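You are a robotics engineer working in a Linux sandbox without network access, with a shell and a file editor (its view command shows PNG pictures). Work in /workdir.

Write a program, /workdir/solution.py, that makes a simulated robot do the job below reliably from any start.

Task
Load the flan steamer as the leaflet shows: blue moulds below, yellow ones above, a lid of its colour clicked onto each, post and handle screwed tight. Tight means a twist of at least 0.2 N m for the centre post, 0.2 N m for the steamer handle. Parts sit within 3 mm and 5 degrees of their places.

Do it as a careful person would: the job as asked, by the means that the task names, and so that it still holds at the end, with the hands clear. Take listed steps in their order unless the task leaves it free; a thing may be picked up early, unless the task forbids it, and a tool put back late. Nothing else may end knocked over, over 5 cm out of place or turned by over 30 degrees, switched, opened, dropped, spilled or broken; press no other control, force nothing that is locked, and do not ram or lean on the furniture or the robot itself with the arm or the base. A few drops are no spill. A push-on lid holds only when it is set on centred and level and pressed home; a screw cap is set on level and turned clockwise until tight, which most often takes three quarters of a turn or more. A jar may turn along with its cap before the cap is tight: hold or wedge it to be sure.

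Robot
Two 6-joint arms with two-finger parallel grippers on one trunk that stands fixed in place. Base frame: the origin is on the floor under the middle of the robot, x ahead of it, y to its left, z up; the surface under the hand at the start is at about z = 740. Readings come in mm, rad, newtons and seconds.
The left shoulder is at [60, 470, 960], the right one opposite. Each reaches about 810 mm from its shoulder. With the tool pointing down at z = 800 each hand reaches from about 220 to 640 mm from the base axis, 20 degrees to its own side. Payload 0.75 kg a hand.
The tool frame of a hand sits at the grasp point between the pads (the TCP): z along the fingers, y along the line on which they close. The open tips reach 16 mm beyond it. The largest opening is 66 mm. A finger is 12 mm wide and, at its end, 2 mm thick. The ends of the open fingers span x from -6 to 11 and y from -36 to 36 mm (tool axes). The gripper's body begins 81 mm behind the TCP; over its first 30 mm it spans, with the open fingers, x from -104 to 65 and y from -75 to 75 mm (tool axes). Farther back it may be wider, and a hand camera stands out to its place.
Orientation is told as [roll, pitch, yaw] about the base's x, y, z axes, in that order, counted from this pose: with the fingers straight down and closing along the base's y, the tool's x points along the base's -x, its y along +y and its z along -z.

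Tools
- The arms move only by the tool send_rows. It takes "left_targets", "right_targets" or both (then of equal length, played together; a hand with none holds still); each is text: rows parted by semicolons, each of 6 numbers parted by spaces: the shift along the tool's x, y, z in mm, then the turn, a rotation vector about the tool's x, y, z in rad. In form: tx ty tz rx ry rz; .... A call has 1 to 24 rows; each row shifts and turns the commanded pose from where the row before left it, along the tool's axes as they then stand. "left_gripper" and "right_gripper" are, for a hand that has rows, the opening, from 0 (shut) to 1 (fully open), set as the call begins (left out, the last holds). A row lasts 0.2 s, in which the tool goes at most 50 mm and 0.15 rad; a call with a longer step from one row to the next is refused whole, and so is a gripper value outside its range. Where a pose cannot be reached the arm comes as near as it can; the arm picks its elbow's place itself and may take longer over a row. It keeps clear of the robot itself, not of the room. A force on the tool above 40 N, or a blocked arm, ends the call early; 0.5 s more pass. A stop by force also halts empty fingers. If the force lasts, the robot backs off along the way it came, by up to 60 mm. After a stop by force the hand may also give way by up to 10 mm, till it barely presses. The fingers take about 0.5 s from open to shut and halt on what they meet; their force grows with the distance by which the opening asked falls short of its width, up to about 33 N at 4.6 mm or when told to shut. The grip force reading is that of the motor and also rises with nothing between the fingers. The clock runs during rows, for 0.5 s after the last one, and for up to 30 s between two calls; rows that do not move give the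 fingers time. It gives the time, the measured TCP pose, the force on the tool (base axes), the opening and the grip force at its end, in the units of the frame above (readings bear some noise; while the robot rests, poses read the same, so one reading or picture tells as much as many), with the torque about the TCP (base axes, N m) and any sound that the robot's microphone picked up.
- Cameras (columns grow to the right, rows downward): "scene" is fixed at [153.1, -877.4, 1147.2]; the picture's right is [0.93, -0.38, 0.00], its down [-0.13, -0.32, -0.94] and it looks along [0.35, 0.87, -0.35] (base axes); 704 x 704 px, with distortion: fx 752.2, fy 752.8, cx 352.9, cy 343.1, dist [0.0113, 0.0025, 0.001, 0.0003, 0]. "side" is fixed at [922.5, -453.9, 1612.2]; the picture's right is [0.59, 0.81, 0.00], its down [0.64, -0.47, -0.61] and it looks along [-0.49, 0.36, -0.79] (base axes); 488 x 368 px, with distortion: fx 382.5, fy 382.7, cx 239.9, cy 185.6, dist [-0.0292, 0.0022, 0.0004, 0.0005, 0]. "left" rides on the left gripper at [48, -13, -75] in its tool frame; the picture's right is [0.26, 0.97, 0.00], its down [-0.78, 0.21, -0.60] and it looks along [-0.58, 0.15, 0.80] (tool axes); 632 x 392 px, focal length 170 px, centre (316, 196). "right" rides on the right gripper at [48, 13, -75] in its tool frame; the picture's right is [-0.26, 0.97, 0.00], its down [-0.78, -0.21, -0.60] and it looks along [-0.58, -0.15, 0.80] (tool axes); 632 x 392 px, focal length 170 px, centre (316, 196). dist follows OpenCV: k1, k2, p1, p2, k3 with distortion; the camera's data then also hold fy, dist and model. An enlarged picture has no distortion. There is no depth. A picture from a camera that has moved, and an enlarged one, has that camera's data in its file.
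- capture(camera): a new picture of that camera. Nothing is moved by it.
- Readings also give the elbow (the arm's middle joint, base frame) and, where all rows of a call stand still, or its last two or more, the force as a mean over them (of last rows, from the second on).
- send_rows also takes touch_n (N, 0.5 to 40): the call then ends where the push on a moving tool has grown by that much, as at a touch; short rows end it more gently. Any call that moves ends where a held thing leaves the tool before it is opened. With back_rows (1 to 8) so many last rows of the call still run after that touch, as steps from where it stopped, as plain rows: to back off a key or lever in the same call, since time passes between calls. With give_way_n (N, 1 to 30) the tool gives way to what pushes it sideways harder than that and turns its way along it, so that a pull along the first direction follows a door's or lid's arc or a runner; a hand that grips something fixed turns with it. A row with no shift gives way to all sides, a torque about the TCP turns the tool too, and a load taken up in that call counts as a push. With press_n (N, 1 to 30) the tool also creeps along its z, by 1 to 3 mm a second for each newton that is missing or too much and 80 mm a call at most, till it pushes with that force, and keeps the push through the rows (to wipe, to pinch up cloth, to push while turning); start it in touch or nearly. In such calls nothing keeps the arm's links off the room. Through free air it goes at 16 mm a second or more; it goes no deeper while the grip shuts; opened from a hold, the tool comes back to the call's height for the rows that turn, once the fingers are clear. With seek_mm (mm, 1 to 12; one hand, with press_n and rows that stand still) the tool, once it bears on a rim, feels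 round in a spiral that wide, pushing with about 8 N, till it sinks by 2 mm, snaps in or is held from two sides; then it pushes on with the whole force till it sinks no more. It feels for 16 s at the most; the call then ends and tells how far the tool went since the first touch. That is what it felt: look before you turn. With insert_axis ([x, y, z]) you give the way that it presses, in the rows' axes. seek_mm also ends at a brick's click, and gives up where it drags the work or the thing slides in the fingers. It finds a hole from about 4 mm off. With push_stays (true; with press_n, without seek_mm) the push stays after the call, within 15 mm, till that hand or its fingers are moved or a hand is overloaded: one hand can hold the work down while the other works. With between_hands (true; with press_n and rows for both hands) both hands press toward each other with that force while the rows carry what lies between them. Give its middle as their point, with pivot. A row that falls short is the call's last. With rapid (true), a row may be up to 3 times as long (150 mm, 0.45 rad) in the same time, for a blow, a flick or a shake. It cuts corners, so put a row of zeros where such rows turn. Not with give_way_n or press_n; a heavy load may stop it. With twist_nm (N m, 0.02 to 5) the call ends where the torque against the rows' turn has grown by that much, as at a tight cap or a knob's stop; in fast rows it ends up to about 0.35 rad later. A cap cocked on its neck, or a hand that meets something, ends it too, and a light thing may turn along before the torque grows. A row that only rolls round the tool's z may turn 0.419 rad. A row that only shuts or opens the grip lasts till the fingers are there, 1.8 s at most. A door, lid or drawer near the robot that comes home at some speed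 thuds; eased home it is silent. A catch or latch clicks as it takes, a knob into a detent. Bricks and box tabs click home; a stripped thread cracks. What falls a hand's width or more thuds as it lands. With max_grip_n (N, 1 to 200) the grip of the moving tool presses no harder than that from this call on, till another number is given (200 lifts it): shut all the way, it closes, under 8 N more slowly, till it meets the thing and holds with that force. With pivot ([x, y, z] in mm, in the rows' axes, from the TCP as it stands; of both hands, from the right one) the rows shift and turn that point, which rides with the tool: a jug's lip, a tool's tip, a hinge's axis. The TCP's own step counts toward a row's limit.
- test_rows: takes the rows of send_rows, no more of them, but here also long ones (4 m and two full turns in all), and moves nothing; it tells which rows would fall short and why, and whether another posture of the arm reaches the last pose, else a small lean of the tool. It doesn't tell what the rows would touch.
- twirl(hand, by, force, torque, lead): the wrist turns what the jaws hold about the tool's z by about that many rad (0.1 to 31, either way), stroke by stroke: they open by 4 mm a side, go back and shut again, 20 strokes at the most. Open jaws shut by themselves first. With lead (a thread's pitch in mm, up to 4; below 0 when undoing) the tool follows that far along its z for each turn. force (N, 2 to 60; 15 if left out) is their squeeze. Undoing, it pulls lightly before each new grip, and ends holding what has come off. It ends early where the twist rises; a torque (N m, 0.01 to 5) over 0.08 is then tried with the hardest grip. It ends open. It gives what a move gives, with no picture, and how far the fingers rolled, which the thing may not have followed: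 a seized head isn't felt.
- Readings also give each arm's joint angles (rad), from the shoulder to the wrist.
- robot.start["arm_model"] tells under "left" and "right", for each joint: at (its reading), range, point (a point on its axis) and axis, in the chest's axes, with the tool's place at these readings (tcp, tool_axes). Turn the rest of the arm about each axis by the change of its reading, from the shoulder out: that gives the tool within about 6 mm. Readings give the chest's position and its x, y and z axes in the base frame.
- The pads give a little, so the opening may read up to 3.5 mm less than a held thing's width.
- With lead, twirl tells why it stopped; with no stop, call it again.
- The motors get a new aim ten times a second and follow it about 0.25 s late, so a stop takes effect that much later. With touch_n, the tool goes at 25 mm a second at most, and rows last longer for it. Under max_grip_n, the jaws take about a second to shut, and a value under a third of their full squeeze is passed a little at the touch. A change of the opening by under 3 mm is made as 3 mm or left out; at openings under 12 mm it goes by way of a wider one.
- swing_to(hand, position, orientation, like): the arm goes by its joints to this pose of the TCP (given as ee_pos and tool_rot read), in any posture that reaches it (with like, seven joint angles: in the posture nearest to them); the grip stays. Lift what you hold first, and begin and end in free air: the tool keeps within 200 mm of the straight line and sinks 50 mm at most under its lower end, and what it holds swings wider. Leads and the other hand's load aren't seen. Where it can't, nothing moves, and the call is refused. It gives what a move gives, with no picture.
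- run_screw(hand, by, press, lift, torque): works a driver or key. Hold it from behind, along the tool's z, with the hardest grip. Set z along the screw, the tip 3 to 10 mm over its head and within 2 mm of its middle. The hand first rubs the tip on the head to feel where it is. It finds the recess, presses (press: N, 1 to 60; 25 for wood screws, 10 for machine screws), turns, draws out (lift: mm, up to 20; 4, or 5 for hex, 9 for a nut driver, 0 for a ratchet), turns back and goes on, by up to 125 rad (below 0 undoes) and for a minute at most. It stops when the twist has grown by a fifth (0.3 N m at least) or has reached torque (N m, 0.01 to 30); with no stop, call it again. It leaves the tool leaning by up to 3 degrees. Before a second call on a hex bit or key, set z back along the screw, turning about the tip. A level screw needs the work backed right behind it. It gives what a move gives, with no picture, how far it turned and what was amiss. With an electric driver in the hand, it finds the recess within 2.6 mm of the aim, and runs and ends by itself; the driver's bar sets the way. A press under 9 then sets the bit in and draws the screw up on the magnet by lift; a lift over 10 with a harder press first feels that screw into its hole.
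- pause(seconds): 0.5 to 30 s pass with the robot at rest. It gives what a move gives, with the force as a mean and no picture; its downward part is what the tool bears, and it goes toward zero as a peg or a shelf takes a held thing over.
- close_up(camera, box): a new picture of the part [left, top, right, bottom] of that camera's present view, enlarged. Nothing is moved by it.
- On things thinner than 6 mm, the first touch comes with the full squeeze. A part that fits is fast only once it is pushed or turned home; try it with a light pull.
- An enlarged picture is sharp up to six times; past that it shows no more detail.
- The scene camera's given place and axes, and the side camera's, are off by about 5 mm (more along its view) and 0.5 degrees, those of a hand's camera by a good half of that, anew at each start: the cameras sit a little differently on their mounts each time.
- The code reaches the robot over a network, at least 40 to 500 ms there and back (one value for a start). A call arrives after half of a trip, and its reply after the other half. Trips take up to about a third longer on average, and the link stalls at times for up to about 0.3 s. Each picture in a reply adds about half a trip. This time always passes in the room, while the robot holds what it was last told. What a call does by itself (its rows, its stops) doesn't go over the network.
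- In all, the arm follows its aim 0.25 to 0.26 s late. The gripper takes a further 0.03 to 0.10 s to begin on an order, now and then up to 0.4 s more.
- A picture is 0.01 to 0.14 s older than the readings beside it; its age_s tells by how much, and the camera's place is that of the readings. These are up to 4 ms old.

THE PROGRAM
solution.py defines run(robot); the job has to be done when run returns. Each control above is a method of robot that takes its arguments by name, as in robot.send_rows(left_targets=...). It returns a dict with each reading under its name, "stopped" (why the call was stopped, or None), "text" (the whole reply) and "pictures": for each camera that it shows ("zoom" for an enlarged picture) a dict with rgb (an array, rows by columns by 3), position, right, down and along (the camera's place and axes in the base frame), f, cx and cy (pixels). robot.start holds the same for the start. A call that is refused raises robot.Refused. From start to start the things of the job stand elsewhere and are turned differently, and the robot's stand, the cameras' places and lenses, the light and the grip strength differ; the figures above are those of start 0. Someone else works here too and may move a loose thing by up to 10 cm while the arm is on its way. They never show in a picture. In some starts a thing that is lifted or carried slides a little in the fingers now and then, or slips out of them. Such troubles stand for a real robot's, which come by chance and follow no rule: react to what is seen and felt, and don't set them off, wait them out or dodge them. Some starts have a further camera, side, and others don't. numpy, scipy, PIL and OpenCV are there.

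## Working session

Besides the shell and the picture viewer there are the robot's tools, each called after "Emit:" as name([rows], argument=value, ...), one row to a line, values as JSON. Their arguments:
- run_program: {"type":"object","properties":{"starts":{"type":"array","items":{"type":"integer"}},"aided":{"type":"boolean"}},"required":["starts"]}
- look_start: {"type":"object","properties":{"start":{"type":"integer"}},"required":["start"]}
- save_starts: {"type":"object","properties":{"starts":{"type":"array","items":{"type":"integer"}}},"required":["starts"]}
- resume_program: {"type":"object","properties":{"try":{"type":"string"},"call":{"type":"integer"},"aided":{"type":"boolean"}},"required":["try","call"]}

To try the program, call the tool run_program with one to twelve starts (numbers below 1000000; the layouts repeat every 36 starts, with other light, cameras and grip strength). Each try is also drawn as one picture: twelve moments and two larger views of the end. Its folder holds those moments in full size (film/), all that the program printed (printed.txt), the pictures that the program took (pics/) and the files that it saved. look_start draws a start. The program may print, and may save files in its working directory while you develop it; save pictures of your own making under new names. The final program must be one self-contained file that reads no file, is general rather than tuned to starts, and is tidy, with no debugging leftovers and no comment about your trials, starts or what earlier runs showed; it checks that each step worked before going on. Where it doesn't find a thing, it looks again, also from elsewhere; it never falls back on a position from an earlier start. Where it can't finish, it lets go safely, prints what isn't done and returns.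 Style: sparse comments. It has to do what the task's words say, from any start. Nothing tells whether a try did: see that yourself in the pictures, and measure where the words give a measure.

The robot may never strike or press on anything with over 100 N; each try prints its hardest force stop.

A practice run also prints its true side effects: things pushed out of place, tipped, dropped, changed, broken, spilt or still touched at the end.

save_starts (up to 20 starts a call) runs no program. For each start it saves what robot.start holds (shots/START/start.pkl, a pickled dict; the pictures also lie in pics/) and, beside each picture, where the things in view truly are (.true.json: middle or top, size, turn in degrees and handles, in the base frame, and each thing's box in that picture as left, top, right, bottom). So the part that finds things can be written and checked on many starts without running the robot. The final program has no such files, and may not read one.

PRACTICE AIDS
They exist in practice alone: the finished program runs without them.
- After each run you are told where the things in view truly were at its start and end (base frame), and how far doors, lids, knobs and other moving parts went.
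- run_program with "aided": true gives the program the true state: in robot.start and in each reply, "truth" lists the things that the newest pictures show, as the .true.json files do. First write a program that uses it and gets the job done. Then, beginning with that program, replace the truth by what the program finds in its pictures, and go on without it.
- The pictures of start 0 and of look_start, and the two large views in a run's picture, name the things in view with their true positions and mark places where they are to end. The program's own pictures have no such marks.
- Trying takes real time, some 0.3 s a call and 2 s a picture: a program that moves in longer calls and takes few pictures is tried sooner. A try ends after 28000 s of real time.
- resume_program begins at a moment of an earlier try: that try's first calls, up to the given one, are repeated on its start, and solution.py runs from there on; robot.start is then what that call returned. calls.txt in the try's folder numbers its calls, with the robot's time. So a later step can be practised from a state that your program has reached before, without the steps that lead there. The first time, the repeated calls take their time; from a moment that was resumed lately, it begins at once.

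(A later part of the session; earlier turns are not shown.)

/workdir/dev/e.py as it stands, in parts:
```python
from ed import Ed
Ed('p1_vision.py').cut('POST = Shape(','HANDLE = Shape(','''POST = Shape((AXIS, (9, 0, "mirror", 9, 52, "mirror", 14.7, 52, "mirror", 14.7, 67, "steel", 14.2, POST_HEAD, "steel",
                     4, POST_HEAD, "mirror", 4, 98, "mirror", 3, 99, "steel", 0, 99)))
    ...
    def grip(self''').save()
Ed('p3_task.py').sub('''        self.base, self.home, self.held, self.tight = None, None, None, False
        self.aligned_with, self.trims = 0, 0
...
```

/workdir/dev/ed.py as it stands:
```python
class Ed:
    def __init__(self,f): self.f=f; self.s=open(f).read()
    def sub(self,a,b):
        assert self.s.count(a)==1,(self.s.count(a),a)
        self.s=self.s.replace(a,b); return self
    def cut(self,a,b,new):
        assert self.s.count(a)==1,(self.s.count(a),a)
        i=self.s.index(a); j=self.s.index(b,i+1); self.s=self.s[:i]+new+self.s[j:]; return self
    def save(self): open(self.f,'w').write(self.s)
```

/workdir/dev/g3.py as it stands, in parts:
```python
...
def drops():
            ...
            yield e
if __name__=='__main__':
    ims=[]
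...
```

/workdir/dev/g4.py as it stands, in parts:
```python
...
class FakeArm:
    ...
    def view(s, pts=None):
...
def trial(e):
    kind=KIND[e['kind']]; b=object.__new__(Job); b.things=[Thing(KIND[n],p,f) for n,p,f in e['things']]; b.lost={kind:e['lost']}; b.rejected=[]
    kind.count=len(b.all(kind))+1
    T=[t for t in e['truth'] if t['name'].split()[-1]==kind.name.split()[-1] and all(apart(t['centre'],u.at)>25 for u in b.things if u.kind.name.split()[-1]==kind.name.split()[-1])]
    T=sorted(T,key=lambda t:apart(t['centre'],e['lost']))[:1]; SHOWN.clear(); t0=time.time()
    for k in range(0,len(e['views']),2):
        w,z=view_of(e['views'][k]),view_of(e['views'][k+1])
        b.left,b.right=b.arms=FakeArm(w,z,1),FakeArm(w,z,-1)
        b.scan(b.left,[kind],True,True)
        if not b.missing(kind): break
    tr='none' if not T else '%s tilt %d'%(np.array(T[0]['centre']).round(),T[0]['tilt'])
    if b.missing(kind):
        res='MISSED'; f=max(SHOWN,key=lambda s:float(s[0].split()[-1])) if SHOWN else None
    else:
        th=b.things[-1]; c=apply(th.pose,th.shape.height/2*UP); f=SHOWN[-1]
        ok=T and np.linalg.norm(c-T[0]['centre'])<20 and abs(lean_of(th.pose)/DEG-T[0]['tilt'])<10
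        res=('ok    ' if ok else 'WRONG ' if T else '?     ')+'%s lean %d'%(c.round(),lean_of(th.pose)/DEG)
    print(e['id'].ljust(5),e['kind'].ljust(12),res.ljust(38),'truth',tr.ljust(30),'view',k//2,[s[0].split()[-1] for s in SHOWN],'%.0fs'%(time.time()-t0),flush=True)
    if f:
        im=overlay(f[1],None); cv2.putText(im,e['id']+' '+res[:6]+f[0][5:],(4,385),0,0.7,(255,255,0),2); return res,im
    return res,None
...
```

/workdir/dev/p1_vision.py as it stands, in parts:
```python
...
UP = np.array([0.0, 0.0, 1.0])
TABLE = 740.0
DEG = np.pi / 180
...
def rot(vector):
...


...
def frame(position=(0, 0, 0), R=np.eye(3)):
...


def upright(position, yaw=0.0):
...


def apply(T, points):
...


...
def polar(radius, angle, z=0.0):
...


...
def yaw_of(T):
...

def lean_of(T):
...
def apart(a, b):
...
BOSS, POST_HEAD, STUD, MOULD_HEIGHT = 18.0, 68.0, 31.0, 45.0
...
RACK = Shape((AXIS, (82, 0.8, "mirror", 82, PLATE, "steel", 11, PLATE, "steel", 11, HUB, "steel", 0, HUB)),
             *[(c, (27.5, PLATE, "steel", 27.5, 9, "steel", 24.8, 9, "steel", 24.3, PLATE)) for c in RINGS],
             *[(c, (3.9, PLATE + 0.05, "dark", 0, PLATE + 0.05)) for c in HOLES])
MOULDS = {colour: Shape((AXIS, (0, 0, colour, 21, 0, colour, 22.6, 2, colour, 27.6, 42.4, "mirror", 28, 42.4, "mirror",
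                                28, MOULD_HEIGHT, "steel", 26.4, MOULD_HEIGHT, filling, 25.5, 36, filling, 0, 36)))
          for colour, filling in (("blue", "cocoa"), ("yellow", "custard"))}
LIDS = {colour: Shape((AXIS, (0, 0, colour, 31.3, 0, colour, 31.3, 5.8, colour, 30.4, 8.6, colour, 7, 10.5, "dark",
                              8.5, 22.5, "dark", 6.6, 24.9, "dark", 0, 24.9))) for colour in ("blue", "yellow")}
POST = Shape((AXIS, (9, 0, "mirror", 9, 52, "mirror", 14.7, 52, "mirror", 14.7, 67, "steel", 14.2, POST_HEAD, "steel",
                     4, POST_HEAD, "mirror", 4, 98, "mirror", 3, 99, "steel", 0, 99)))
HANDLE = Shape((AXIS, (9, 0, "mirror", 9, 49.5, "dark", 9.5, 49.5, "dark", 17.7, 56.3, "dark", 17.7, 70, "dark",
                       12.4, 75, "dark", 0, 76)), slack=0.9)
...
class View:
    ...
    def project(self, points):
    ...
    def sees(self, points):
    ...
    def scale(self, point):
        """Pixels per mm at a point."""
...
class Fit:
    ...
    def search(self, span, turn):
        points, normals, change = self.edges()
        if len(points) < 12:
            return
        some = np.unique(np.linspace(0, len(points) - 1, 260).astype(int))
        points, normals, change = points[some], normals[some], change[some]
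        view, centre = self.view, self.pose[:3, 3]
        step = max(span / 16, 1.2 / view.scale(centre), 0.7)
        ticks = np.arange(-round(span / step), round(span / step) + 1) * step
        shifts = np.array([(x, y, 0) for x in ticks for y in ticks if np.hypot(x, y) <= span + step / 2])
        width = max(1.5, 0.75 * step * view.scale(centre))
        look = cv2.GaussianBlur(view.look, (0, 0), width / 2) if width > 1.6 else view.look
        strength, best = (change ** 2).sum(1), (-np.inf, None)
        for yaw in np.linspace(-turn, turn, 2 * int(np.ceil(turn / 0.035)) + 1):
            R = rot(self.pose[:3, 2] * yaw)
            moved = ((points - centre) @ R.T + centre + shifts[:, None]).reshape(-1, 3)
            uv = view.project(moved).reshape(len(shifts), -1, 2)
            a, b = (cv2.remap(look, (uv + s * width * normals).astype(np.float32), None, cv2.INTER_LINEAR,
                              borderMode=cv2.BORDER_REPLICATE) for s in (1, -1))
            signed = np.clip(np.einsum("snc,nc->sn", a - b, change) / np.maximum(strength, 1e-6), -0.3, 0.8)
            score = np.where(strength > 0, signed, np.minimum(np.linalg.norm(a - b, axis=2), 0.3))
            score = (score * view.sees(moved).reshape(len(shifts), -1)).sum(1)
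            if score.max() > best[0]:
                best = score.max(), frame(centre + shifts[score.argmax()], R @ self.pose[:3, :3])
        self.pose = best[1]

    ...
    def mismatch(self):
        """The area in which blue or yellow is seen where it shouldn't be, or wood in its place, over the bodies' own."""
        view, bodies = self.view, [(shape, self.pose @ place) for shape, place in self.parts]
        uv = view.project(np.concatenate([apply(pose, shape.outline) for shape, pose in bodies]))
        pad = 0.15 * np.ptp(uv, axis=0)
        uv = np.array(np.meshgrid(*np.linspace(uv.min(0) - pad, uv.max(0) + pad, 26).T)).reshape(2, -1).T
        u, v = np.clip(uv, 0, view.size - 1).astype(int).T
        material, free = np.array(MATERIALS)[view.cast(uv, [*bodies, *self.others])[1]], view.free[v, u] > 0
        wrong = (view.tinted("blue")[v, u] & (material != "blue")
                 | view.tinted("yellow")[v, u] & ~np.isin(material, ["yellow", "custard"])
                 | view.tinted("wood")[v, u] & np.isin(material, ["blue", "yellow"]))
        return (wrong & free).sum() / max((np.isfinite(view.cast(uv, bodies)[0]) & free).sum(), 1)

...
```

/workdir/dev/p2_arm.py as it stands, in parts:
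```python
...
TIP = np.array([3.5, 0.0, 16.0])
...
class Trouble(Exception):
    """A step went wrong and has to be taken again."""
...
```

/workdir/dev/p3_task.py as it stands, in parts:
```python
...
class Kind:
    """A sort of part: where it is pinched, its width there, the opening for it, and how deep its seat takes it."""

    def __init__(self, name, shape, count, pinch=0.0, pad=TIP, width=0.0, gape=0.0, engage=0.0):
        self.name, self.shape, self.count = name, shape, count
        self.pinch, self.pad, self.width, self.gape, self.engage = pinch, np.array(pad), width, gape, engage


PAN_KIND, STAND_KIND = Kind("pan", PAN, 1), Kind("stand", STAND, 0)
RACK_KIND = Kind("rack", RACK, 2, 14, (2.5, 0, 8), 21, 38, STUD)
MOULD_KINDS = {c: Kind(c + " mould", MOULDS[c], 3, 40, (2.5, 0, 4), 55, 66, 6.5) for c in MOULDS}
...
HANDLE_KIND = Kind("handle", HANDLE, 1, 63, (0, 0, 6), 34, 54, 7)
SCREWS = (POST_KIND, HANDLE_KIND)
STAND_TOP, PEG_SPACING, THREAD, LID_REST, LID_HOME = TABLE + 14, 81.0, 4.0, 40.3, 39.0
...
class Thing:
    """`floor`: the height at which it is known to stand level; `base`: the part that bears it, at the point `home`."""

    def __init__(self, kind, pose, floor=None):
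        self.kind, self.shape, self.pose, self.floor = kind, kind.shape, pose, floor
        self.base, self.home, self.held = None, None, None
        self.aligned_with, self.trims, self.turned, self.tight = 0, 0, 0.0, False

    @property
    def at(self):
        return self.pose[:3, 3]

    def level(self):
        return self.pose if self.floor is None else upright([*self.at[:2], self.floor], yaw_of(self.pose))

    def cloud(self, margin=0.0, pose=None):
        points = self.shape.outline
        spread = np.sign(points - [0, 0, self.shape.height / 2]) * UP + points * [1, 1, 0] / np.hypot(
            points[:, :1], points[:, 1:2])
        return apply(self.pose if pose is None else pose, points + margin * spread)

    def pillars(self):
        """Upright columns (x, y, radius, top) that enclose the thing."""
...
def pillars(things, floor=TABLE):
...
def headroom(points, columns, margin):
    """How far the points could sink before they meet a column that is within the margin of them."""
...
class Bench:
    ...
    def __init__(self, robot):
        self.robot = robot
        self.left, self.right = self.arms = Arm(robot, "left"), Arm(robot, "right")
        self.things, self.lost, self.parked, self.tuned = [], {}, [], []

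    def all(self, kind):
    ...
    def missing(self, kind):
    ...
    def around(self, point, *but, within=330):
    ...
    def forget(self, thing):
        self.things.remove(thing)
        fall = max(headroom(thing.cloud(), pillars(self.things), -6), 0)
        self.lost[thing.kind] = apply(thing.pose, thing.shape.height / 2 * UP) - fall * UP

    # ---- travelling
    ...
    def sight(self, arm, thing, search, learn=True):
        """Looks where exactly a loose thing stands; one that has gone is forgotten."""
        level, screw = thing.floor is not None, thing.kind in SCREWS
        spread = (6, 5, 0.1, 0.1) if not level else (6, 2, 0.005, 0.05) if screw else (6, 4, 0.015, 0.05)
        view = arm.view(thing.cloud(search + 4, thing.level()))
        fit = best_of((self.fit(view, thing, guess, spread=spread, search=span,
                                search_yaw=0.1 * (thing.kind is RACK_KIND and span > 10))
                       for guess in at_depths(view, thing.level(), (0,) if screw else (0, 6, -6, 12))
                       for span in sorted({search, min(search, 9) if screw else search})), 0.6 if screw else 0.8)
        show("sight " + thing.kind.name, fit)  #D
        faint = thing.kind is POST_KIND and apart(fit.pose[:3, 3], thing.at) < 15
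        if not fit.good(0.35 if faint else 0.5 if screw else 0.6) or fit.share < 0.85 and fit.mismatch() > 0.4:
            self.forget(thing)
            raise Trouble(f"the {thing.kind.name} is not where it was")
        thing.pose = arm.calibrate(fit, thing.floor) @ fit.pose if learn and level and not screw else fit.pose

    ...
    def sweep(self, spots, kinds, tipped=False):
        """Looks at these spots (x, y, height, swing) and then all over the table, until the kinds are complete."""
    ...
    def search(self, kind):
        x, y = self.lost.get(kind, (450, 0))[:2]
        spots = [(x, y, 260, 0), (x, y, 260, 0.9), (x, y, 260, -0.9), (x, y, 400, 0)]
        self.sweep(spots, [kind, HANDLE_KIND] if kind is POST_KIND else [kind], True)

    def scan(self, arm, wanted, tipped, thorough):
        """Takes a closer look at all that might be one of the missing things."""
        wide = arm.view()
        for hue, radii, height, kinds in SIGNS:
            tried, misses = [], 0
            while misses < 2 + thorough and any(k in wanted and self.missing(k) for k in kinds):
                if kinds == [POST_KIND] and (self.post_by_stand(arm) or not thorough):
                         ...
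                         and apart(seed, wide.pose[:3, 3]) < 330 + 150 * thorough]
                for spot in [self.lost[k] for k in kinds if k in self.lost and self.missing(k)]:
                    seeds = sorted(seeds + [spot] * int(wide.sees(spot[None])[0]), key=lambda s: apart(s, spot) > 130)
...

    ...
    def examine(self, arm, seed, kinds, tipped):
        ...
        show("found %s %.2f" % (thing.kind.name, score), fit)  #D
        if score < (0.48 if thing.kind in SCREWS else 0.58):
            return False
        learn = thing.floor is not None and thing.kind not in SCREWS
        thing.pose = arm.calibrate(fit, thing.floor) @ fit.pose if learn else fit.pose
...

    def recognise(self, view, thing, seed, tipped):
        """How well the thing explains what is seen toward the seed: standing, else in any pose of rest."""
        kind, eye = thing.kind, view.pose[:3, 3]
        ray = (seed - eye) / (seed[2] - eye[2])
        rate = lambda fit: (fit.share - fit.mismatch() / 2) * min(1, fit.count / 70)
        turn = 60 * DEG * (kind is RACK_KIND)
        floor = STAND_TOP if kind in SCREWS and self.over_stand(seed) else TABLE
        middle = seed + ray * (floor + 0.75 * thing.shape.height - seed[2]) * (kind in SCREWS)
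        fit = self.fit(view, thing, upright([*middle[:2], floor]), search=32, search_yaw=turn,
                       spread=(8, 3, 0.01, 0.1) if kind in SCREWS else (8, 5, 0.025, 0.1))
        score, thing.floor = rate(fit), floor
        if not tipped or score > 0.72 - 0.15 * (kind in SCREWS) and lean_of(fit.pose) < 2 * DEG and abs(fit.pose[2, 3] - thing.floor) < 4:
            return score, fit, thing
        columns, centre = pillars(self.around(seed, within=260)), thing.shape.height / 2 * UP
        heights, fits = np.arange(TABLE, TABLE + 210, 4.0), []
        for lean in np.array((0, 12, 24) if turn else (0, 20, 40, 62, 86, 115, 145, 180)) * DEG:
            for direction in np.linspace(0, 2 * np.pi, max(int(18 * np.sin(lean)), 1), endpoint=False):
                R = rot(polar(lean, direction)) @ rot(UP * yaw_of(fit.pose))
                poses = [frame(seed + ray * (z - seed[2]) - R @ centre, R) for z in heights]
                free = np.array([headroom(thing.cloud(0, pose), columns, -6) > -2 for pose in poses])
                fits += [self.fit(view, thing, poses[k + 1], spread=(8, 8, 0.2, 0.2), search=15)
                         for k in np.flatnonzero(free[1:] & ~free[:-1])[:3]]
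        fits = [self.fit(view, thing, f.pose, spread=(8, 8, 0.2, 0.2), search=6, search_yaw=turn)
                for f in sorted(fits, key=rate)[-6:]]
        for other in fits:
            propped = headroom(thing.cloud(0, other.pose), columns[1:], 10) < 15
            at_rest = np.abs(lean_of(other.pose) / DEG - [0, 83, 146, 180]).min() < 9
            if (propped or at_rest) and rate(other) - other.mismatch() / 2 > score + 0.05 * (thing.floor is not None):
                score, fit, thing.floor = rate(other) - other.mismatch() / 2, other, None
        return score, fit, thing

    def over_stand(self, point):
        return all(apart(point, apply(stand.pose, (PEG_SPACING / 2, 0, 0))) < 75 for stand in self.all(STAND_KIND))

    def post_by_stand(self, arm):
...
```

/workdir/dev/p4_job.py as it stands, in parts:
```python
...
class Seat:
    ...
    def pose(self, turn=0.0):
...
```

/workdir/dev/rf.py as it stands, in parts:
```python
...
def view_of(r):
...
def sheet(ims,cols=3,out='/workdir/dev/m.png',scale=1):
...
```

View /workdir/dev/m1.png

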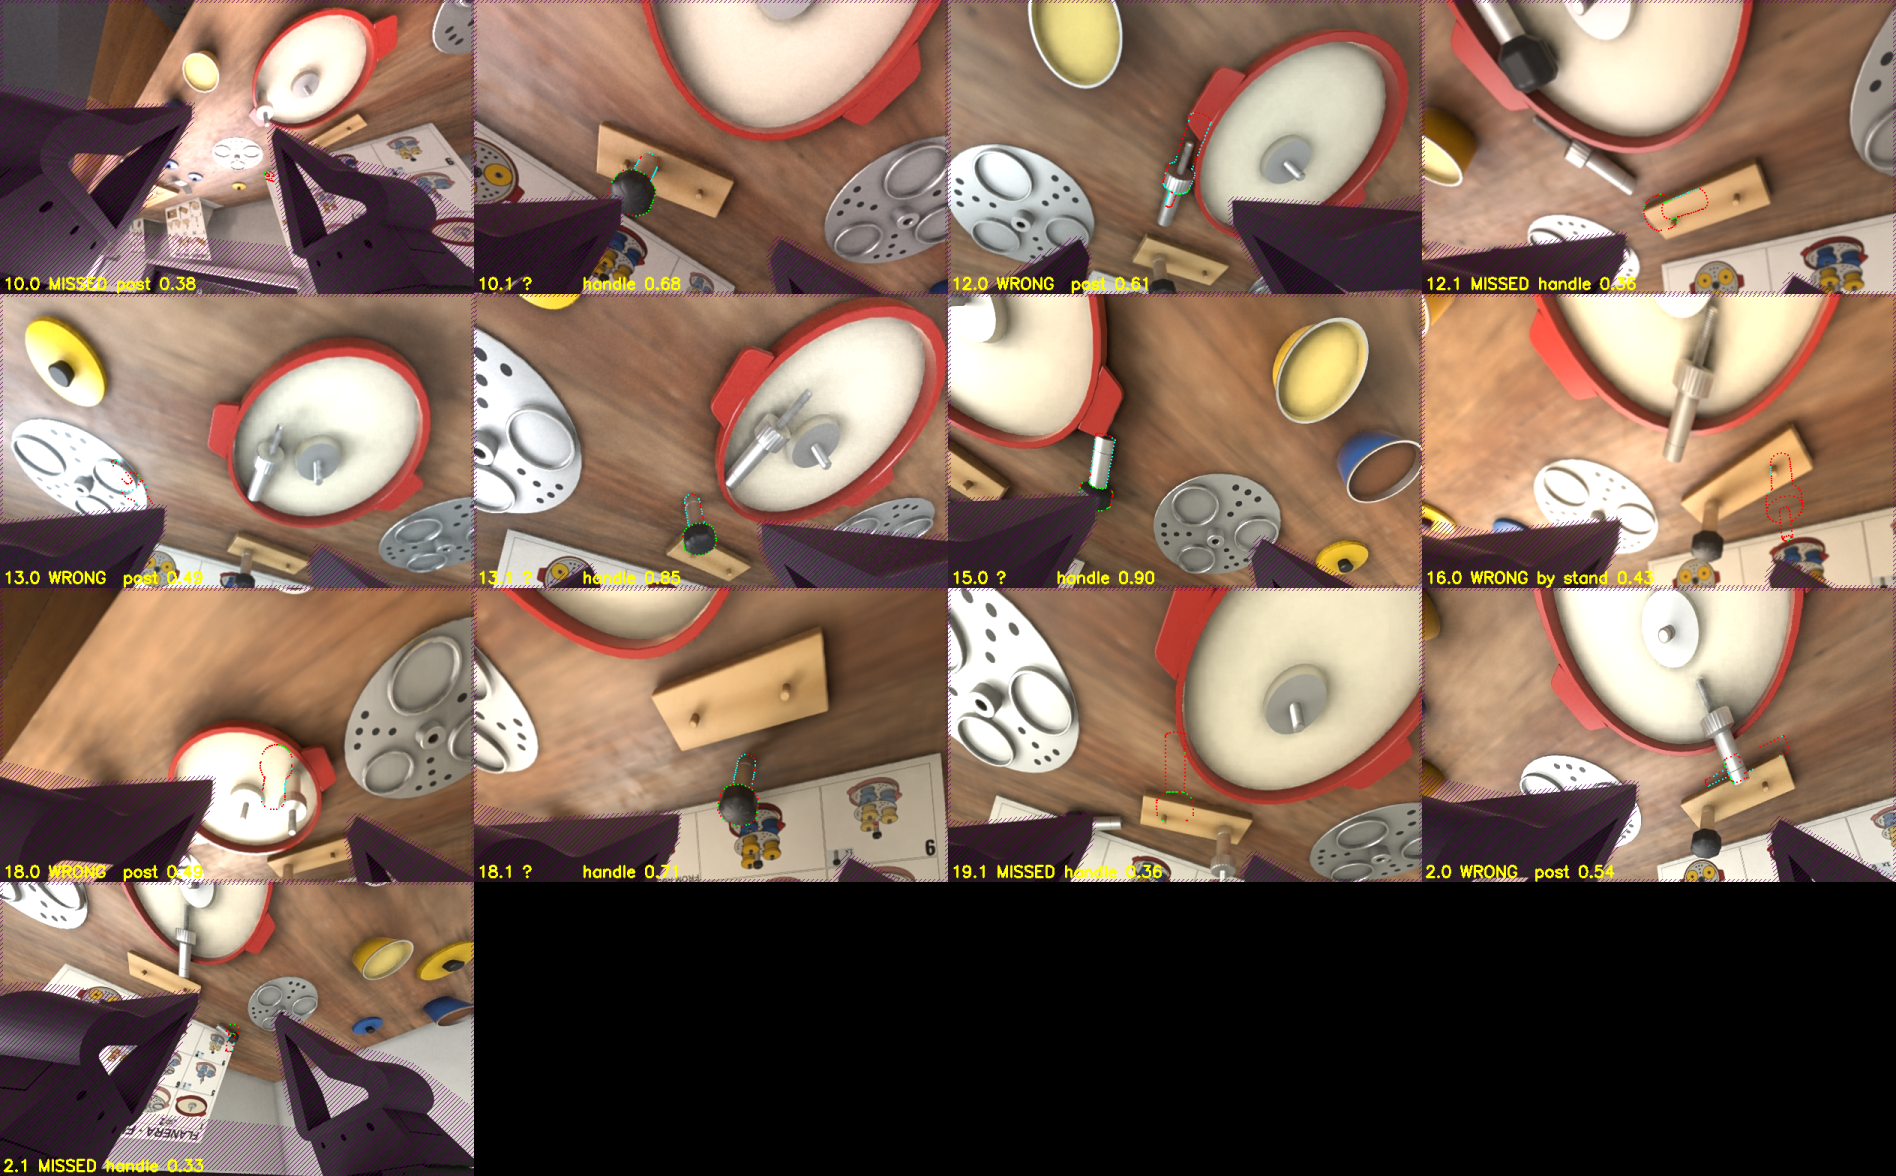

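View /workdir/dev/m2.png

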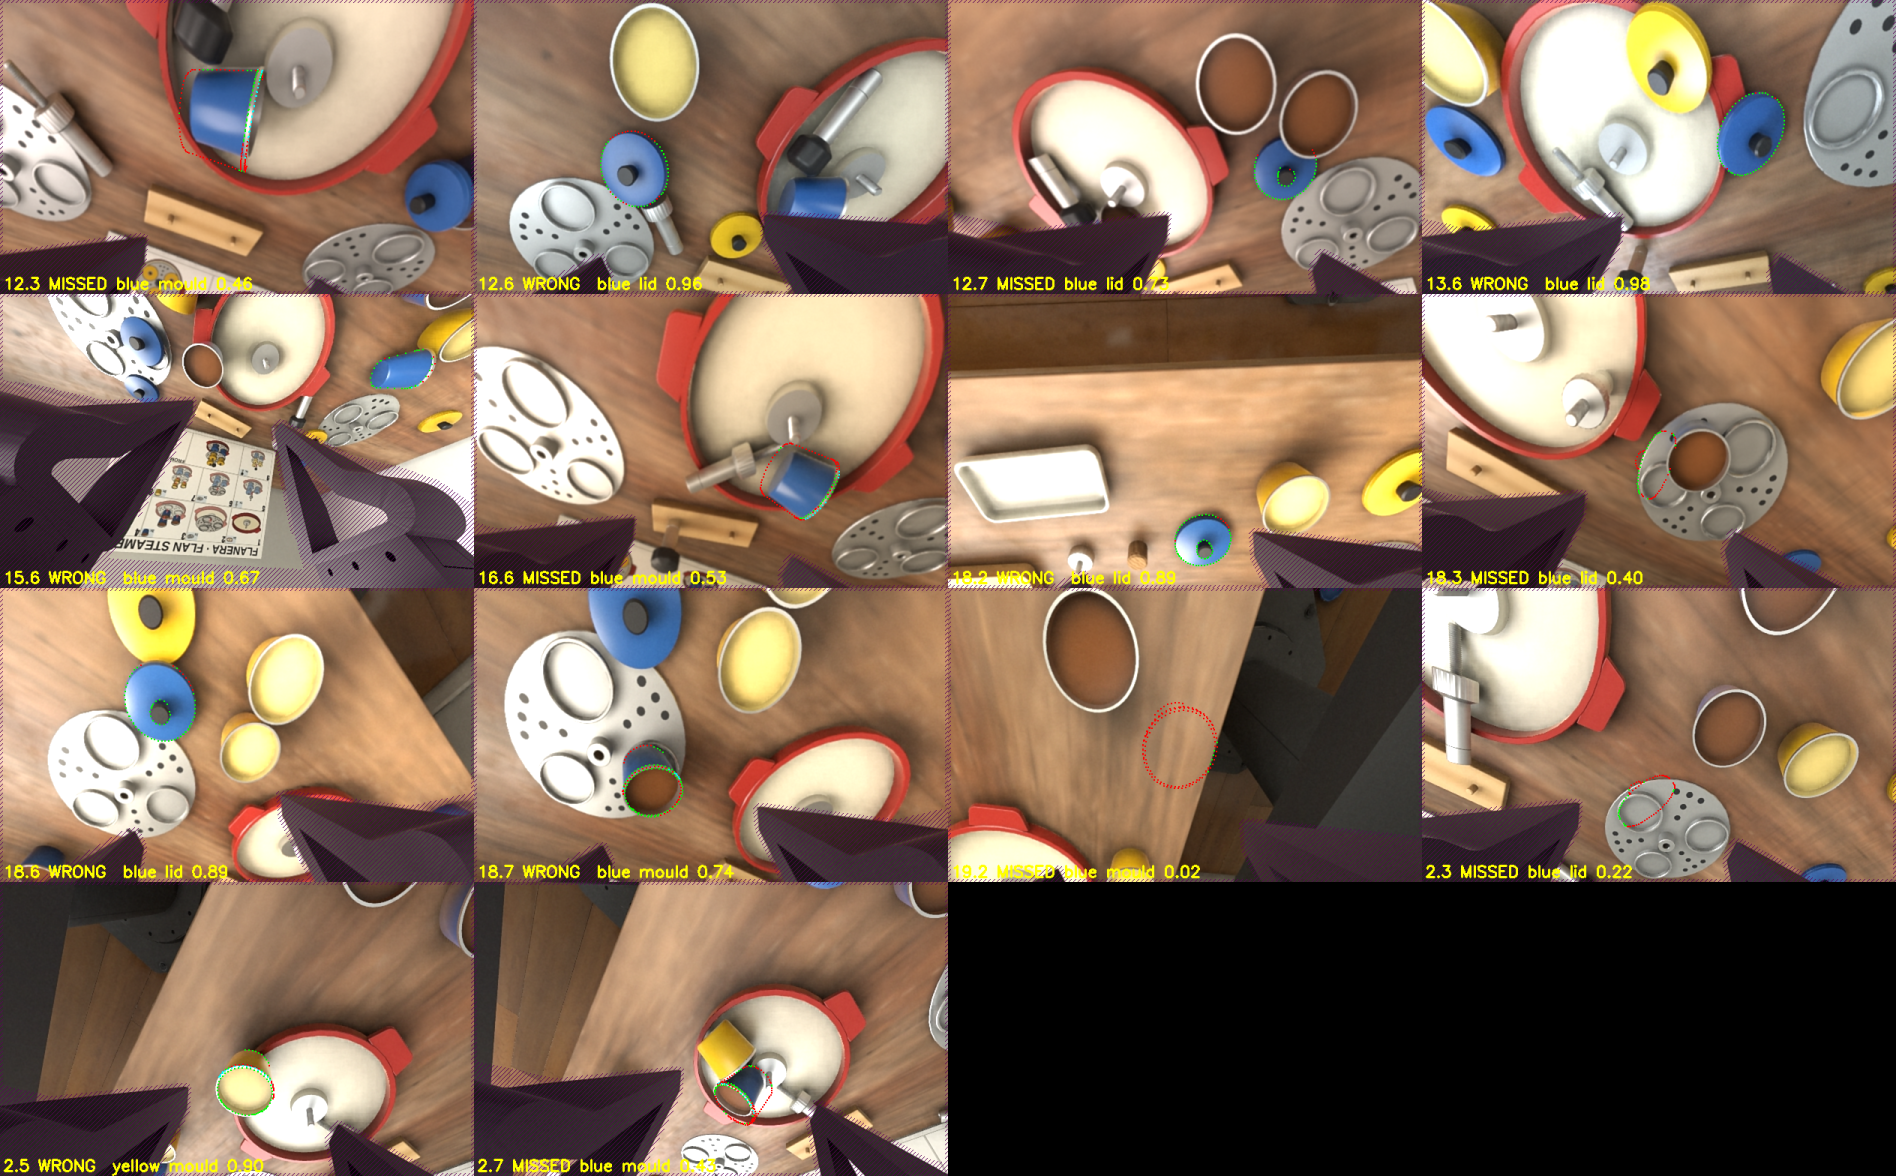

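```bash
cd /workdir/runs; for d in 01[4-9]* 02[0-46]*; do [ -f $d/log.txt ] && grep -H -B4 -A8 "TROUBLE.*slipped" $d/log.txt | grep -v "TEXT\|TRUTH\|slid\|MARK" | cut -c1-150; done | sed 's/log.txt//' | head -120; grep -h "   slid" 02[236]*/log.txt | python3 -c "
import sys,re,numpy as np
A=np.array([[float(x) for x in re.search(r'\[(.*?)\]',l)[1].split()] for l in sys.stdin]); d=np.linalg.norm(A[:,:3],axis=1); r=np.linalg.norm(A[:,3:],axis=1)
print(len(A),[(t,(d>t).sum()) for t in (2,3,4,6,8)],[(t,(r>t).sum()) for t in (2,4,6,10)])"
```

```text
019_start0/-  v107 sight blue mould | [312.9 170.3 740.5] lean 0.2 yaw 2.9 sh 0.97 n 335
019_start0/-  move l 3 [-1.1  0.6  0.6] dq [ 0. -4.  4.  9.  2. -3.] by [  0.  70.   2.   0. -76.   0.] F [1.9, -1.1, 2.5]
019_start0/-gripped blue mould 54.9 33.1
019_start0/:TROUBLE the blue mould slipped out of the fingers
019_start0/-  move l 4 [ -1.2 -25.8  -0.7] dq [ 40.  53. -78.   9.  26. -10.] by [   2. -111.  -34.    0.  145.    0.] F [-0.4, 0.3, -4.1]
019_start0/-  move l 4 [  0.8 -22.4   0.4] dq [ 48.  50. -55. -12.  -1.  57.] by [-122. -376.  134.   36.  291. -120.] F [3.1, -4.9, -0.5]
019_start0/-  v108 found blue lid 0.12 | [745.1 -32.7 759.1] lean 39.0 yaw -6.3 sh 0.47 n 74
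019_start0/-  v109 found blue mould 0.88 | [304.5 160.2 740.7] lean 0.3 yaw -0.0 sh 0.91 n 174
019_start0/-MOUNT blue mould [304.4 160.3 740.6] left tilt 15.0 [54.  0.  3.]
019_start0/-  move l 5 [ -1.4 -21.4   0.5] dq [ 41.  40. -65. -14.  29.  57.] by [  15.  278.   63.    0. -388.  -24.] F [1.2, -0.9, 2.4]
020_start0/-  move r 3 [-3.2 -2.9 -5.4] dq [  0.   6.   6. -10.   2.  10.] by [  0. -56.   1. -30.  54.  32.] F [4.9, 3.0, -6.0]
020_start0/-  v029 held rack | [ 503.9 -180.2  761.3] lean 1.0 yaw -37.0 sh 0.95 n 240
020_start0/:TROUBLE the rack slipped out of the fingers
020_start0/-  move r 4 [ 1.3  1.  -0.1] dq [  1.   8. -15.  -7.   9.   7.] by [ -1. -65. -38.   0. 103.   0.] F [0.4, 0.8, -3.1]
020_start0/-  move r 17 [ 1.8 -0.6  1.4] dq [ 6. -3. -2. -7. -6.  7.] by [-1138. -1090.   952.   -42.   561.   105.] F [0.7, 1.4, -3.5]
020_start0/-  move l 15 [ 0.6 -2.6 -3.8] dq [  2.  17. -18.   1.   8.   4.] by [1188.  913. -958.    6. -160.   45.] F [-7.3, 7.5, -1.4]
020_start0/-  v030 found rack 0.66 | [489.6 -87.2 758.6] lean 8.6 yaw -29.2 sh 0.66 n 305
020_start0/-MOUNT rack [489.6 -87.2 758.6] right tilt 25.0 [ 0.  0. 18.]
020_start0/-  move l 15 [-0.6 -1.9 -0.3] dq [ 7. -7.  7. -2. -4.  4.] by [-1192.  -932.   981.    -5.   154.   -46.] F [-0.3, -0.6, -3.9]
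022_start6/-  v197 sight handle | [579.6  24.9 754.2] lean 0.4 yaw 1.9 sh 0.48 n 149
022_start6/-  move l 3 [1.2 1.3 1.5] dq [-4. -5.  5.  6. -4. -8.] by [  7.  35.  42. -26. -81.  46.] F [0.9, -0.6, 2.2]
022_start6/-gripped handle 34.6 31.2
022_start6/:TROUBLE the handle slipped out of the fingers
022_start6/-  move l 4 [ 1.   0.9 -1.8] dq [  0.   8. -11.  -5.   7.   0.] by [  0. -29. -94.   0. 123.   0.] F [-0.2, 1.0, -2.9]
022_start6/-  move l 6 [ 1.7 -1.7  1.6] dq [ 2.  2. -7. -3. -4.  5.] by [ -31. -468.  632.   41.  -79.  -85.] F [7.5, -6.8, -0.3]
022_start6/-  v198 found handle 0.75 | [578.2  24.2 753.4] lean 0.4 yaw 7.6 sh 0.75 n 78
022_start6/-RELAY handle [578.2  24.2 753.4] left [600.  215.9 740. ]
022_start6/-  move l 6 [ 0.3  2.4 -2.5] dq [-2. -2. 10. -2. -4.  1.] by [  24.  454. -561.   11.   29.  -17.] F [-10.9, 8.3, -0.8]
022_start6/-  v199 sight handle | [579.   24.4 752.3] lean 0.2 yaw 7.6 sh 0.55 n 82
023_start0/-  move r 6 [1.7 0.9 2. ] dq [-2. -2. -4.  3.  1.  0.] by [  11.  106.   20.  -31. -123.   27.] F [0.7, -0.5, 2.6]
023_start0/-   touch 7 8.98 [0.7, -0.5, 2.6]
023_start0/:TROUBLE the blue lid slipped out of the fingers
023_start0/-  move r 4 [-0.1 -1.4 -1.4] dq [ 0.  1.  5. -7. -4.  8.] by [  0. -97. -16.  14. 112. -17.] F [0.1, 0.5, -4.0]
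023_start0/-  move r 5 [0.3 1.7 2.6] dq [ 3. -7.  2. -1. -9. -2.] by [ -51. -281.  -21.   92.  363. -127.] F [4.6, 5.0, -0.9]
023_start0/-  v116 found blue lid 0.95 | [ 369.5 -124.9  740. ] lean 0.7 yaw -0.0 sh 0.97 n 118
023_start0/-MOUNT blue lid [ 306.5 -345.   736.2] right tilt 20.0 [ 0.   0.  40.3]
023_start0/-  move r 12 [3.6 0.9 2.5] dq [-5. -5. -5. -4. -3. -1.] by [-145. -175.  813. -682. -485. 1715.] F [-0.5, 0.9, 2.6]
023_start0/-  v117 sight blue lid | [ 309.1 -344.3  741.7] lean 0.3 yaw 3.0 sh 0.87 n 159
023_start6/-  move l 2 [ 0.1  2.  -0.8] dq [-5. -2.  5.  6.  0.  0.] by [  5. -18.  15.   0.   0.   0.] F [11.8, -7.3, -0.4]
023_start6/-  v172 sight post | [582.8 103.7 753.7] lean 0.2 yaw -10.1 sh 0.77 n 188
023_start6/-  move l 4 [ 0.2  3.  -1.2] dq [-3. -4. 11. -3. -4.  2.] by [   6.   60.   76.  -10. -142.    0.] F [1.3, -0.6, 1.4]
023_start6/-gripped post 28.6 31.4
023_start6/:TROUBLE the post slipped out of the fingers
023_start6/-  move l 4 [-0.4  0.2  4.2] dq [ 0. -8.  3.  0.  3.  2.] by [  0. -38. -80.   0. 117.   0.] F [-0.5, -0.3, -2.8]
023_start6/-  move l 4 [-0.5 -1.7  2.3] dq [ 3. -3. -1.  0. -1.  8.] by [-22. -82. -20.   0. 247. -22.] F [2.4, -2.3, -2.1]
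023_start6/-  v173 found post 0.90 | [589.9 103.6 746.9] lean 0.3 yaw 0.0 sh 0.90 n 98
023_start6/-MOUNT post [589.9 103.6 746.9] left tilt 20.0 [ 0.  0. 24.]
023_start6/-  move l 3 [ 1.2 -2.6  0.4] dq [  2.  18. -36.   0.  18.  -9.] by [  14.  130.  -63.    0. -201.    0.] F [-10.0, 7.8, -0.8]
023_start6/-  v174 sight post | [588.  104.1 748.4] lean 0.2 yaw 0.0 sh 0.88 n 92
026_start48/-  move l 2 [-0.7 -0.4 -0.2] dq [ 0.  1. -1.  3.  3. -1.] by [  0. -64.  -8.   0.  72.   0.] F [0.0, -0.3, -4.5]
026_start48/-  v065 held blue mould | [428.1 273.1 764.7] lean 0.2 yaw -5.5 sh 0.88 n 256
026_start48/:TROUBLE the blue mould slipped out of the fingers
026_start48/-  move l 3 [ 0.3 -0.4  0.1] dq [ 0.  1. -2.  2. -0. -4.] by [  0. -76. -46.   0. 122.   0.] F [0.3, 0.3, -3.0]
026_start48/-  move l 3 [-0.1 -0.3 -1. ] dq [-1. -1.  6.  4. -9. -6.] by [ -28. -189.   69.   13.  166.  -34.] F [6.0, -4.3, -0.9]
026_start48/-  v066 found blue lid 0.33 | [432.8 169.5 812.9] lean 88.2 yaw 1.8 sh 0.42 n 123
026_start48/-  v067 found blue mould 0.50 | [430.9 284.9 771.3] lean 83.0 yaw -6.5 sh 0.60 n 148
026_start48/-  v068 found blue lid 0.38 | [763.1 195.9 739. ] lean 5.1 yaw -0.7 sh 0.49 n 132
026_start48/-  move l 7 [-0.3  0.6  0.7] dq [-1. -3.  2.  1.  1. -4.] by [ 170.   92. -139. -207.  161. 1149.] F [-2.9, 4.0, 0.3]
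026_start48/-  v069 found blue mould 0.23 | [426.2 172.9 735.4] lean 1.3 yaw -9.6 sh 0.23 n 143
026_start48/-  v070 found blue mould 0.95 | [432.7 293.3 759.7] lean 80.7 yaw 10.3 sh 0.96 n 137
--
026_start48/-  v180 sight post | [609.1 115.5 752.8] lean 0.1 yaw 12.8 sh 0.77 n 170
026_start48/-  move l 3 [-1.5 -1.1 -0.1] dq [ 2.  1. -2.  0.  5.  2.] by [  -2.   53.   77.    0. -134.    0.] F [-0.5, -0.7, 1.2]
026_start48/-gripped post 28.4 32.8
026_start48/:TROUBLE the post slipped out of the fingers
026_start48/-  move l 3 [-0.7 -0.   2.2] dq [ 0. -7.  6.  3. -1.  0.] by [  0. -42. -71.   0. 113.   0.] F [-0.6, -0.5, -3.2]
026_start48/-  move l 5 [-0.5 -1.4  0.9] dq [ 3. -2.  1. -2. -3. -1.] by [ -24. -483.  627.   23. -142.  -53.] F [5.8, -5.3, -0.5]
026_start48/-  v181 found post 0.88 | [611.6 112.9 750.5] lean 0.5 yaw -0.1 sh 0.97 n 128
026_start48/-MOUNT post [611.6 112.9 750.5] left tilt 25.0 [ 0.  0. 24.]
026_start48/-  move l 5 [-1.4  0.8 -0.5] dq [ 0. -4.  8. -2.  1.  4.] by [  12.  501. -714.   12.  217.  -22.] F [-10.9, 7.0, -1.6]
026_start48/-  v182 sight post | [610.  115.3 749.9] lean 0.1 yaw -0.0 sh 0.91 n 107
2388 [(2, np.int64(81)), (3, np.int64(31)), (4, np.int64(9)), (6, np.int64(1)), (8, np.int64(0))] [(2, np.int64(43)), (4, np.int64(8)), (6, np.int64(3)), (10, np.int64(1))]
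```

```bash
cd /workdir/dev; cp p3_task.py p3_v2.py; cp p4_job.py p4_v2.py; cp p1_vision.py p1_v2.py; python - <<'EOF'
from ed import Ed
e=Ed('p1_vision.py')
e.sub("            R = rot(self.pose[:3, 2] * yaw)\n","            R = rot((self.pose[:3, 2] if lean_of(self.pose) < 35 * DEG else UP) * yaw)\n")
e.sub('''        """The area in which blue or yellow is seen where it shouldn't be, or wood in its place, over the bodies' own."""''','''        """The area in which blue or yellow is seen where it shouldn't be, or is missing, over the bodies' own."""''')
e.save()
e=Ed('p3_task.py')
e.sub('''    """A sort of part: where it is pinched, its width there, the opening for it, and how deep its seat takes it."""

    def __init__(self, name, shape, count, pinch=0.0, pad=TIP, width=0.0, gape=0.0, engage=0.0):
        self.name, self.shape, self.count = name, shape, count
''','''    """A sort of part: where it is pinched, its width there, the opening for it, how deep its seat takes it,
    and the leans (degrees) at which it may lie after a fall."""

    def __init__(self, name, shape, count, pinch=0.0, pad=TIP, width=0.0, gape=0.0, engage=0.0, leans=()):
        self.name, self.shape, self.count, self.leans = name, shape, count, np.array(leans) * DEG
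''')
e.cut('RACK_KIND = Kind("rack"','SCREWS = (','''RACK_KIND = Kind("rack", RACK, 2, 14, (2.5, 0, 8), 21, 38, STUD, (0, 12, 24))
MOULD_KINDS = {c: Kind(c + " mould", MOULDS[c], 3, 40, (2.5, 0, 4), 55, 66, 6.5, (0, 20, 40, 62, 82, 110, 180))
               for c in MOULDS}
LID_KINDS = {c: Kind(c + " lid", LIDS[c], 3, 21.5, (2.5, 0, 8.5), 15, 38, 4.7, (0, 20, 40, 62, 146)) for c in LIDS}
POST_KIND = Kind("post", POST, 1, 60, (0, 0, 6), 28, 48, 7, (0, 20, 55, 82, 108))
HANDLE_KIND = Kind("handle", HANDLE, 1, 63, (0, 0, 6), 34, 54, 7, (0, 20, 55, 82, 108, 180))
''')
e.sub('''        self.things, self.lost, self.parked, self.tuned = [], {}, [], []
''','''        self.things, self.parked, self.tuned, self.lost, self.doubts = [], [], [], {}, []
''')
e.sub('''        self.lost[thing.kind] = apply(thing.pose, thing.shape.height / 2 * UP) - fall * UP
''','''        self.lost[thing.kind] = [thing.middle - fall * UP, *self.lost.get(thing.kind, [])[:1]]

    def doubt(self, thing, words):
        """Forgets a thing that isn't what or where it seemed; the same find has to be clearer the next time."""
        self.forget(thing)
        self.doubts.append(thing)
        return Trouble(words)
''')
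e.sub('''    def level(self):''','''    @property
    def middle(self):
        return apply(self.pose, self.shape.height / 2 * UP)

    def level(self):''')
e.sub('''            self.forget(thing)
            raise Trouble(f"the {thing.kind.name} is not where it was")''','''            raise self.doubt(thing, f"the {thing.kind.name} is not where it was")''')
e.cut("        x, y = self.lost.get(kind","        self.sweep(spots, [kind, HANDLE","""        spots = [(x + dx, y + dy, 270, swing) for x, y, _ in self.lost.get(kind, [])
                 for dx, dy, swing in ((0, 0, 0), (70, 70, 0.9), (70, -70, -0.9), (-90, 0, 0))]
""")
e.sub("for spot in [self.lost[k] for k in kinds if k in self.lost and self.missing(k)]:","for spot in [spot for k in kinds if self.missing(k) for spot in self.lost.get(k, [])[::-1]]:")
e.sub('''        if score < (0.48 if thing.kind in SCREWS else 0.58):
            return False
''','''        doubts = sum(t.kind is thing.kind and apart(t.at, fit.pose[:3, 3]) < 20 for t in self.doubts)
        if score < (0.48 if thing.kind in SCREWS and thing.floor else 0.58) + 0.08 * doubts:
            return False
''')
e.cut("    def recognise(self","    def over_stand(",'''    def recognise(self, view, thing, seed, tipped):
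        """How well the thing explains what is seen toward the seed: standing, else in any pose of rest."""
        kind, eye, screw = thing.kind, view.pose[:3, 3], thing.kind in SCREWS
        ray = (seed - eye) / (seed[2] - eye[2])
        rate = lambda fit, strict=1.0: (fit.share - strict * fit.mismatch()) * min(1, fit.count / 70)
        turn = 60 * DEG * (kind is RACK_KIND)
        floor = STAND_TOP if screw and self.over_stand(seed) else TABLE
        middle = seed + ray * (floor + 0.75 * thing.shape.height - seed[2]) * screw
        fit = self.fit(view, thing, upright([*middle[:2], floor]), search=32, search_yaw=turn,
                       spread=(8, 3, 0.01, 0.1) if screw else (8, 5, 0.025, 0.1))
        score, thing.floor = rate(fit, 0.5), floor
        if not tipped or score > 0.72 - 0.1 * screw and lean_of(fit.pose) < 2 * DEG and abs(fit.pose[2, 3] - floor) < 4:
            return score, fit, thing
        columns, fits = pillars(self.around(seed, within=260)), []
        centre = (kind.pinch if screw else thing.shape.height / 2) * UP
        for lean in kind.leans:
            for direction in np.linspace(0, 2 * np.pi, max(int(18 * np.sin(lean)), 1), endpoint=False):
                R = rot(polar(lean, direction)) @ rot(UP * yaw_of(fit.pose))
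                poses = [frame(seed + ray * (z - seed[2]) - R @ centre, R) for z in np.arange(TABLE, TABLE + 230, 3)]
                free = np.array([headroom(thing.cloud(0, pose), columns, -6) > -2 for pose in poses])
                fits += [self.fit(view, thing, poses[k + 1], spread=(8, 8, 0.2, 0.2), search=30 if screw else 15,
                                  search_yaw=0.17 * (screw and np.sin(lean) > 0.5))
                         for k in np.flatnonzero(free[1:] & ~free[:-1])[:3]]
        for other in sorted(fits, key=rate)[-6:]:
            other = self.fit(view, thing, other.pose, spread=(8, 8, 0.2, 0.2), search=6, search_yaw=turn)
            cloud, lean = thing.cloud(0, other.pose), lean_of(other.pose)
            propped = headroom(cloud, columns[1:], 10) < 15
            at_rest = np.abs(lean / DEG - [0, 83, 108 if screw else 146, 180]).min() < 9 and cloud[:, 2].min() < TABLE + 15
            rating = rate(other) - 0.15 * (lean > 125 * DEG)
            if (propped or at_rest) and cloud[:, 2].min() > TABLE - 12 and rating > score + 0.05 * bool(thing.floor):
                score, fit, thing.floor = rating, other, None
        return score, fit, thing

''')
e.save()
EOF
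sed -i "s/b.lost={kind:e\['lost'\]}; b.rejected=\[\]/b.lost={kind:[e['lost']]}; b.doubts=[]/; s/<20 and abs/<32 and abs/" g4.py
(timeout 570 python g4.py screw m1.png > o1.txt 2>&1 &  timeout 570 python g4.py mould,lid m2.png > o2.txt 2>&1; wait); cat o1.txt; grep -v " ok " o2.txt; grep -c " ok " o2.txt
```

```text
10.0  post         MISSED                                 truth [406. 110. 795.] tilt 0        view 1 ['0.45', '0.41', '0.33', '0.39', '0.15', '0.37'] 89s
10.1  handle       ?     [597. 148. 790.] lean 0          truth none                           view 1 ['0.24', '0.41', '0.12', '0.68'] 37s
12.0  post         ok    [510.   5. 745.] lean 87         truth [521.  -5. 754.] tilt 84       view 0 ['0.65'] 29s
12.1  handle       MISSED                                 truth none                           view 1 ['0.10', '0.38', '0.09', '0.26', '0.26'] 52s
13.0  post         MISSED                                 truth [462.  29. 760.] tilt 84       view 1 ['0.51', '0.42', '0.20', '0.46', '0.43', '0.41'] 124s
13.1  handle       ?     [570.   5. 779.] lean 0          truth none                           view 0 ['0.29', '0.85'] 2s
15.0  handle       ?     [503. 192. 748.] lean 78         truth none                           view 0 ['0.93'] 16s
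16.0  post         WRONG [610.  13. 754.] lean 0          truth [499.  55. 765.] tilt 105      view 0 ['0.43'] 0s
18.0  post         ok    [453. 153. 793.] lean 0          truth [441. 149. 795.] tilt 0        view 1 ['0.46', '0.36', '0.29', '0.88'] 62s
18.1  handle       ?     [650.  85. 782.] lean 1          truth none                           view 0 ['0.78'] 17s
19.0  post         ok    [599. 172. 799.] lean 0          truth [589. 168. 803.] tilt 0        view 0 ['0.92'] 23s
19.1  handle       MISSED                                 truth none                           view 1 ['0.56', '0.34', '0.23', '0.42'] 40s
2.0   post         WRONG [559.  81. 775.] lean 98         truth [523.  86. 770.] tilt 114      view 0 ['0.58'] 34s
12.3  blue mould   MISSED                                 truth [480.  45. 771.] tilt 81       view 1 ['0.38', '0.11', '0.39', '0.32', '-0.06', '0.38'] 62s
12.7  blue mould   MISSED                                 truth [399. 227. 762.] tilt 0        view 1 ['0.73', '0.24', '0.34', '0.15', '0.44', '0.32'] 55s
15.6  blue mould   WRONG [374. 282. 758.] lean 81         truth [468.  -8. 786.] tilt 0        view 1 ['0.20', '0.19', '0.41', '0.72'] 42s
25
```

```bash
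cd /workdir/dev; cat > g5.py <<'EOF'
exec(open('g3.py').read().split("if __name__")[0])
ims=[]
for e in drops():
    for t in e['truth']:
        if 'post' in t['name'] and t['tilt']>30 and len(e['views'])>=2:
            if not ims: print(t)
            for k in (1,3):
                if k>=len(e['views']): continue
                v=view_of(e['views'][k]); c=np.array(t['centre'])
                if v.sees(c[None])[0]:
                    u=v.project(c[None])[0].astype(int); s=int(75*v.scale(c)); im=cv2.copyMakeBorder(np.clip(v.rgb*1.15,0,255).astype(np.uint8),s,s,s,s,0)[u[1]:u[1]+2*s,u[0]:u[0]+2*s]
                    im=cv2.resize(im,(260,260)); cv2.putText(im,'%s/%d'%(e['id'],k),(4,250),0,0.6,(255,255,0),2); ims.append(im)
print(len(ims)); sheet(ims[:42],7)
EOF
python g5.py
```

```text
{'name': 'centre post', 'centre': [389.0, 164.0, 760.0], 'size': [30.0, 30.0, 99.0], 'yaw': -155.0, 'tilt': 84, 'foot_top_z': [734.0, 786.0]}
46
```

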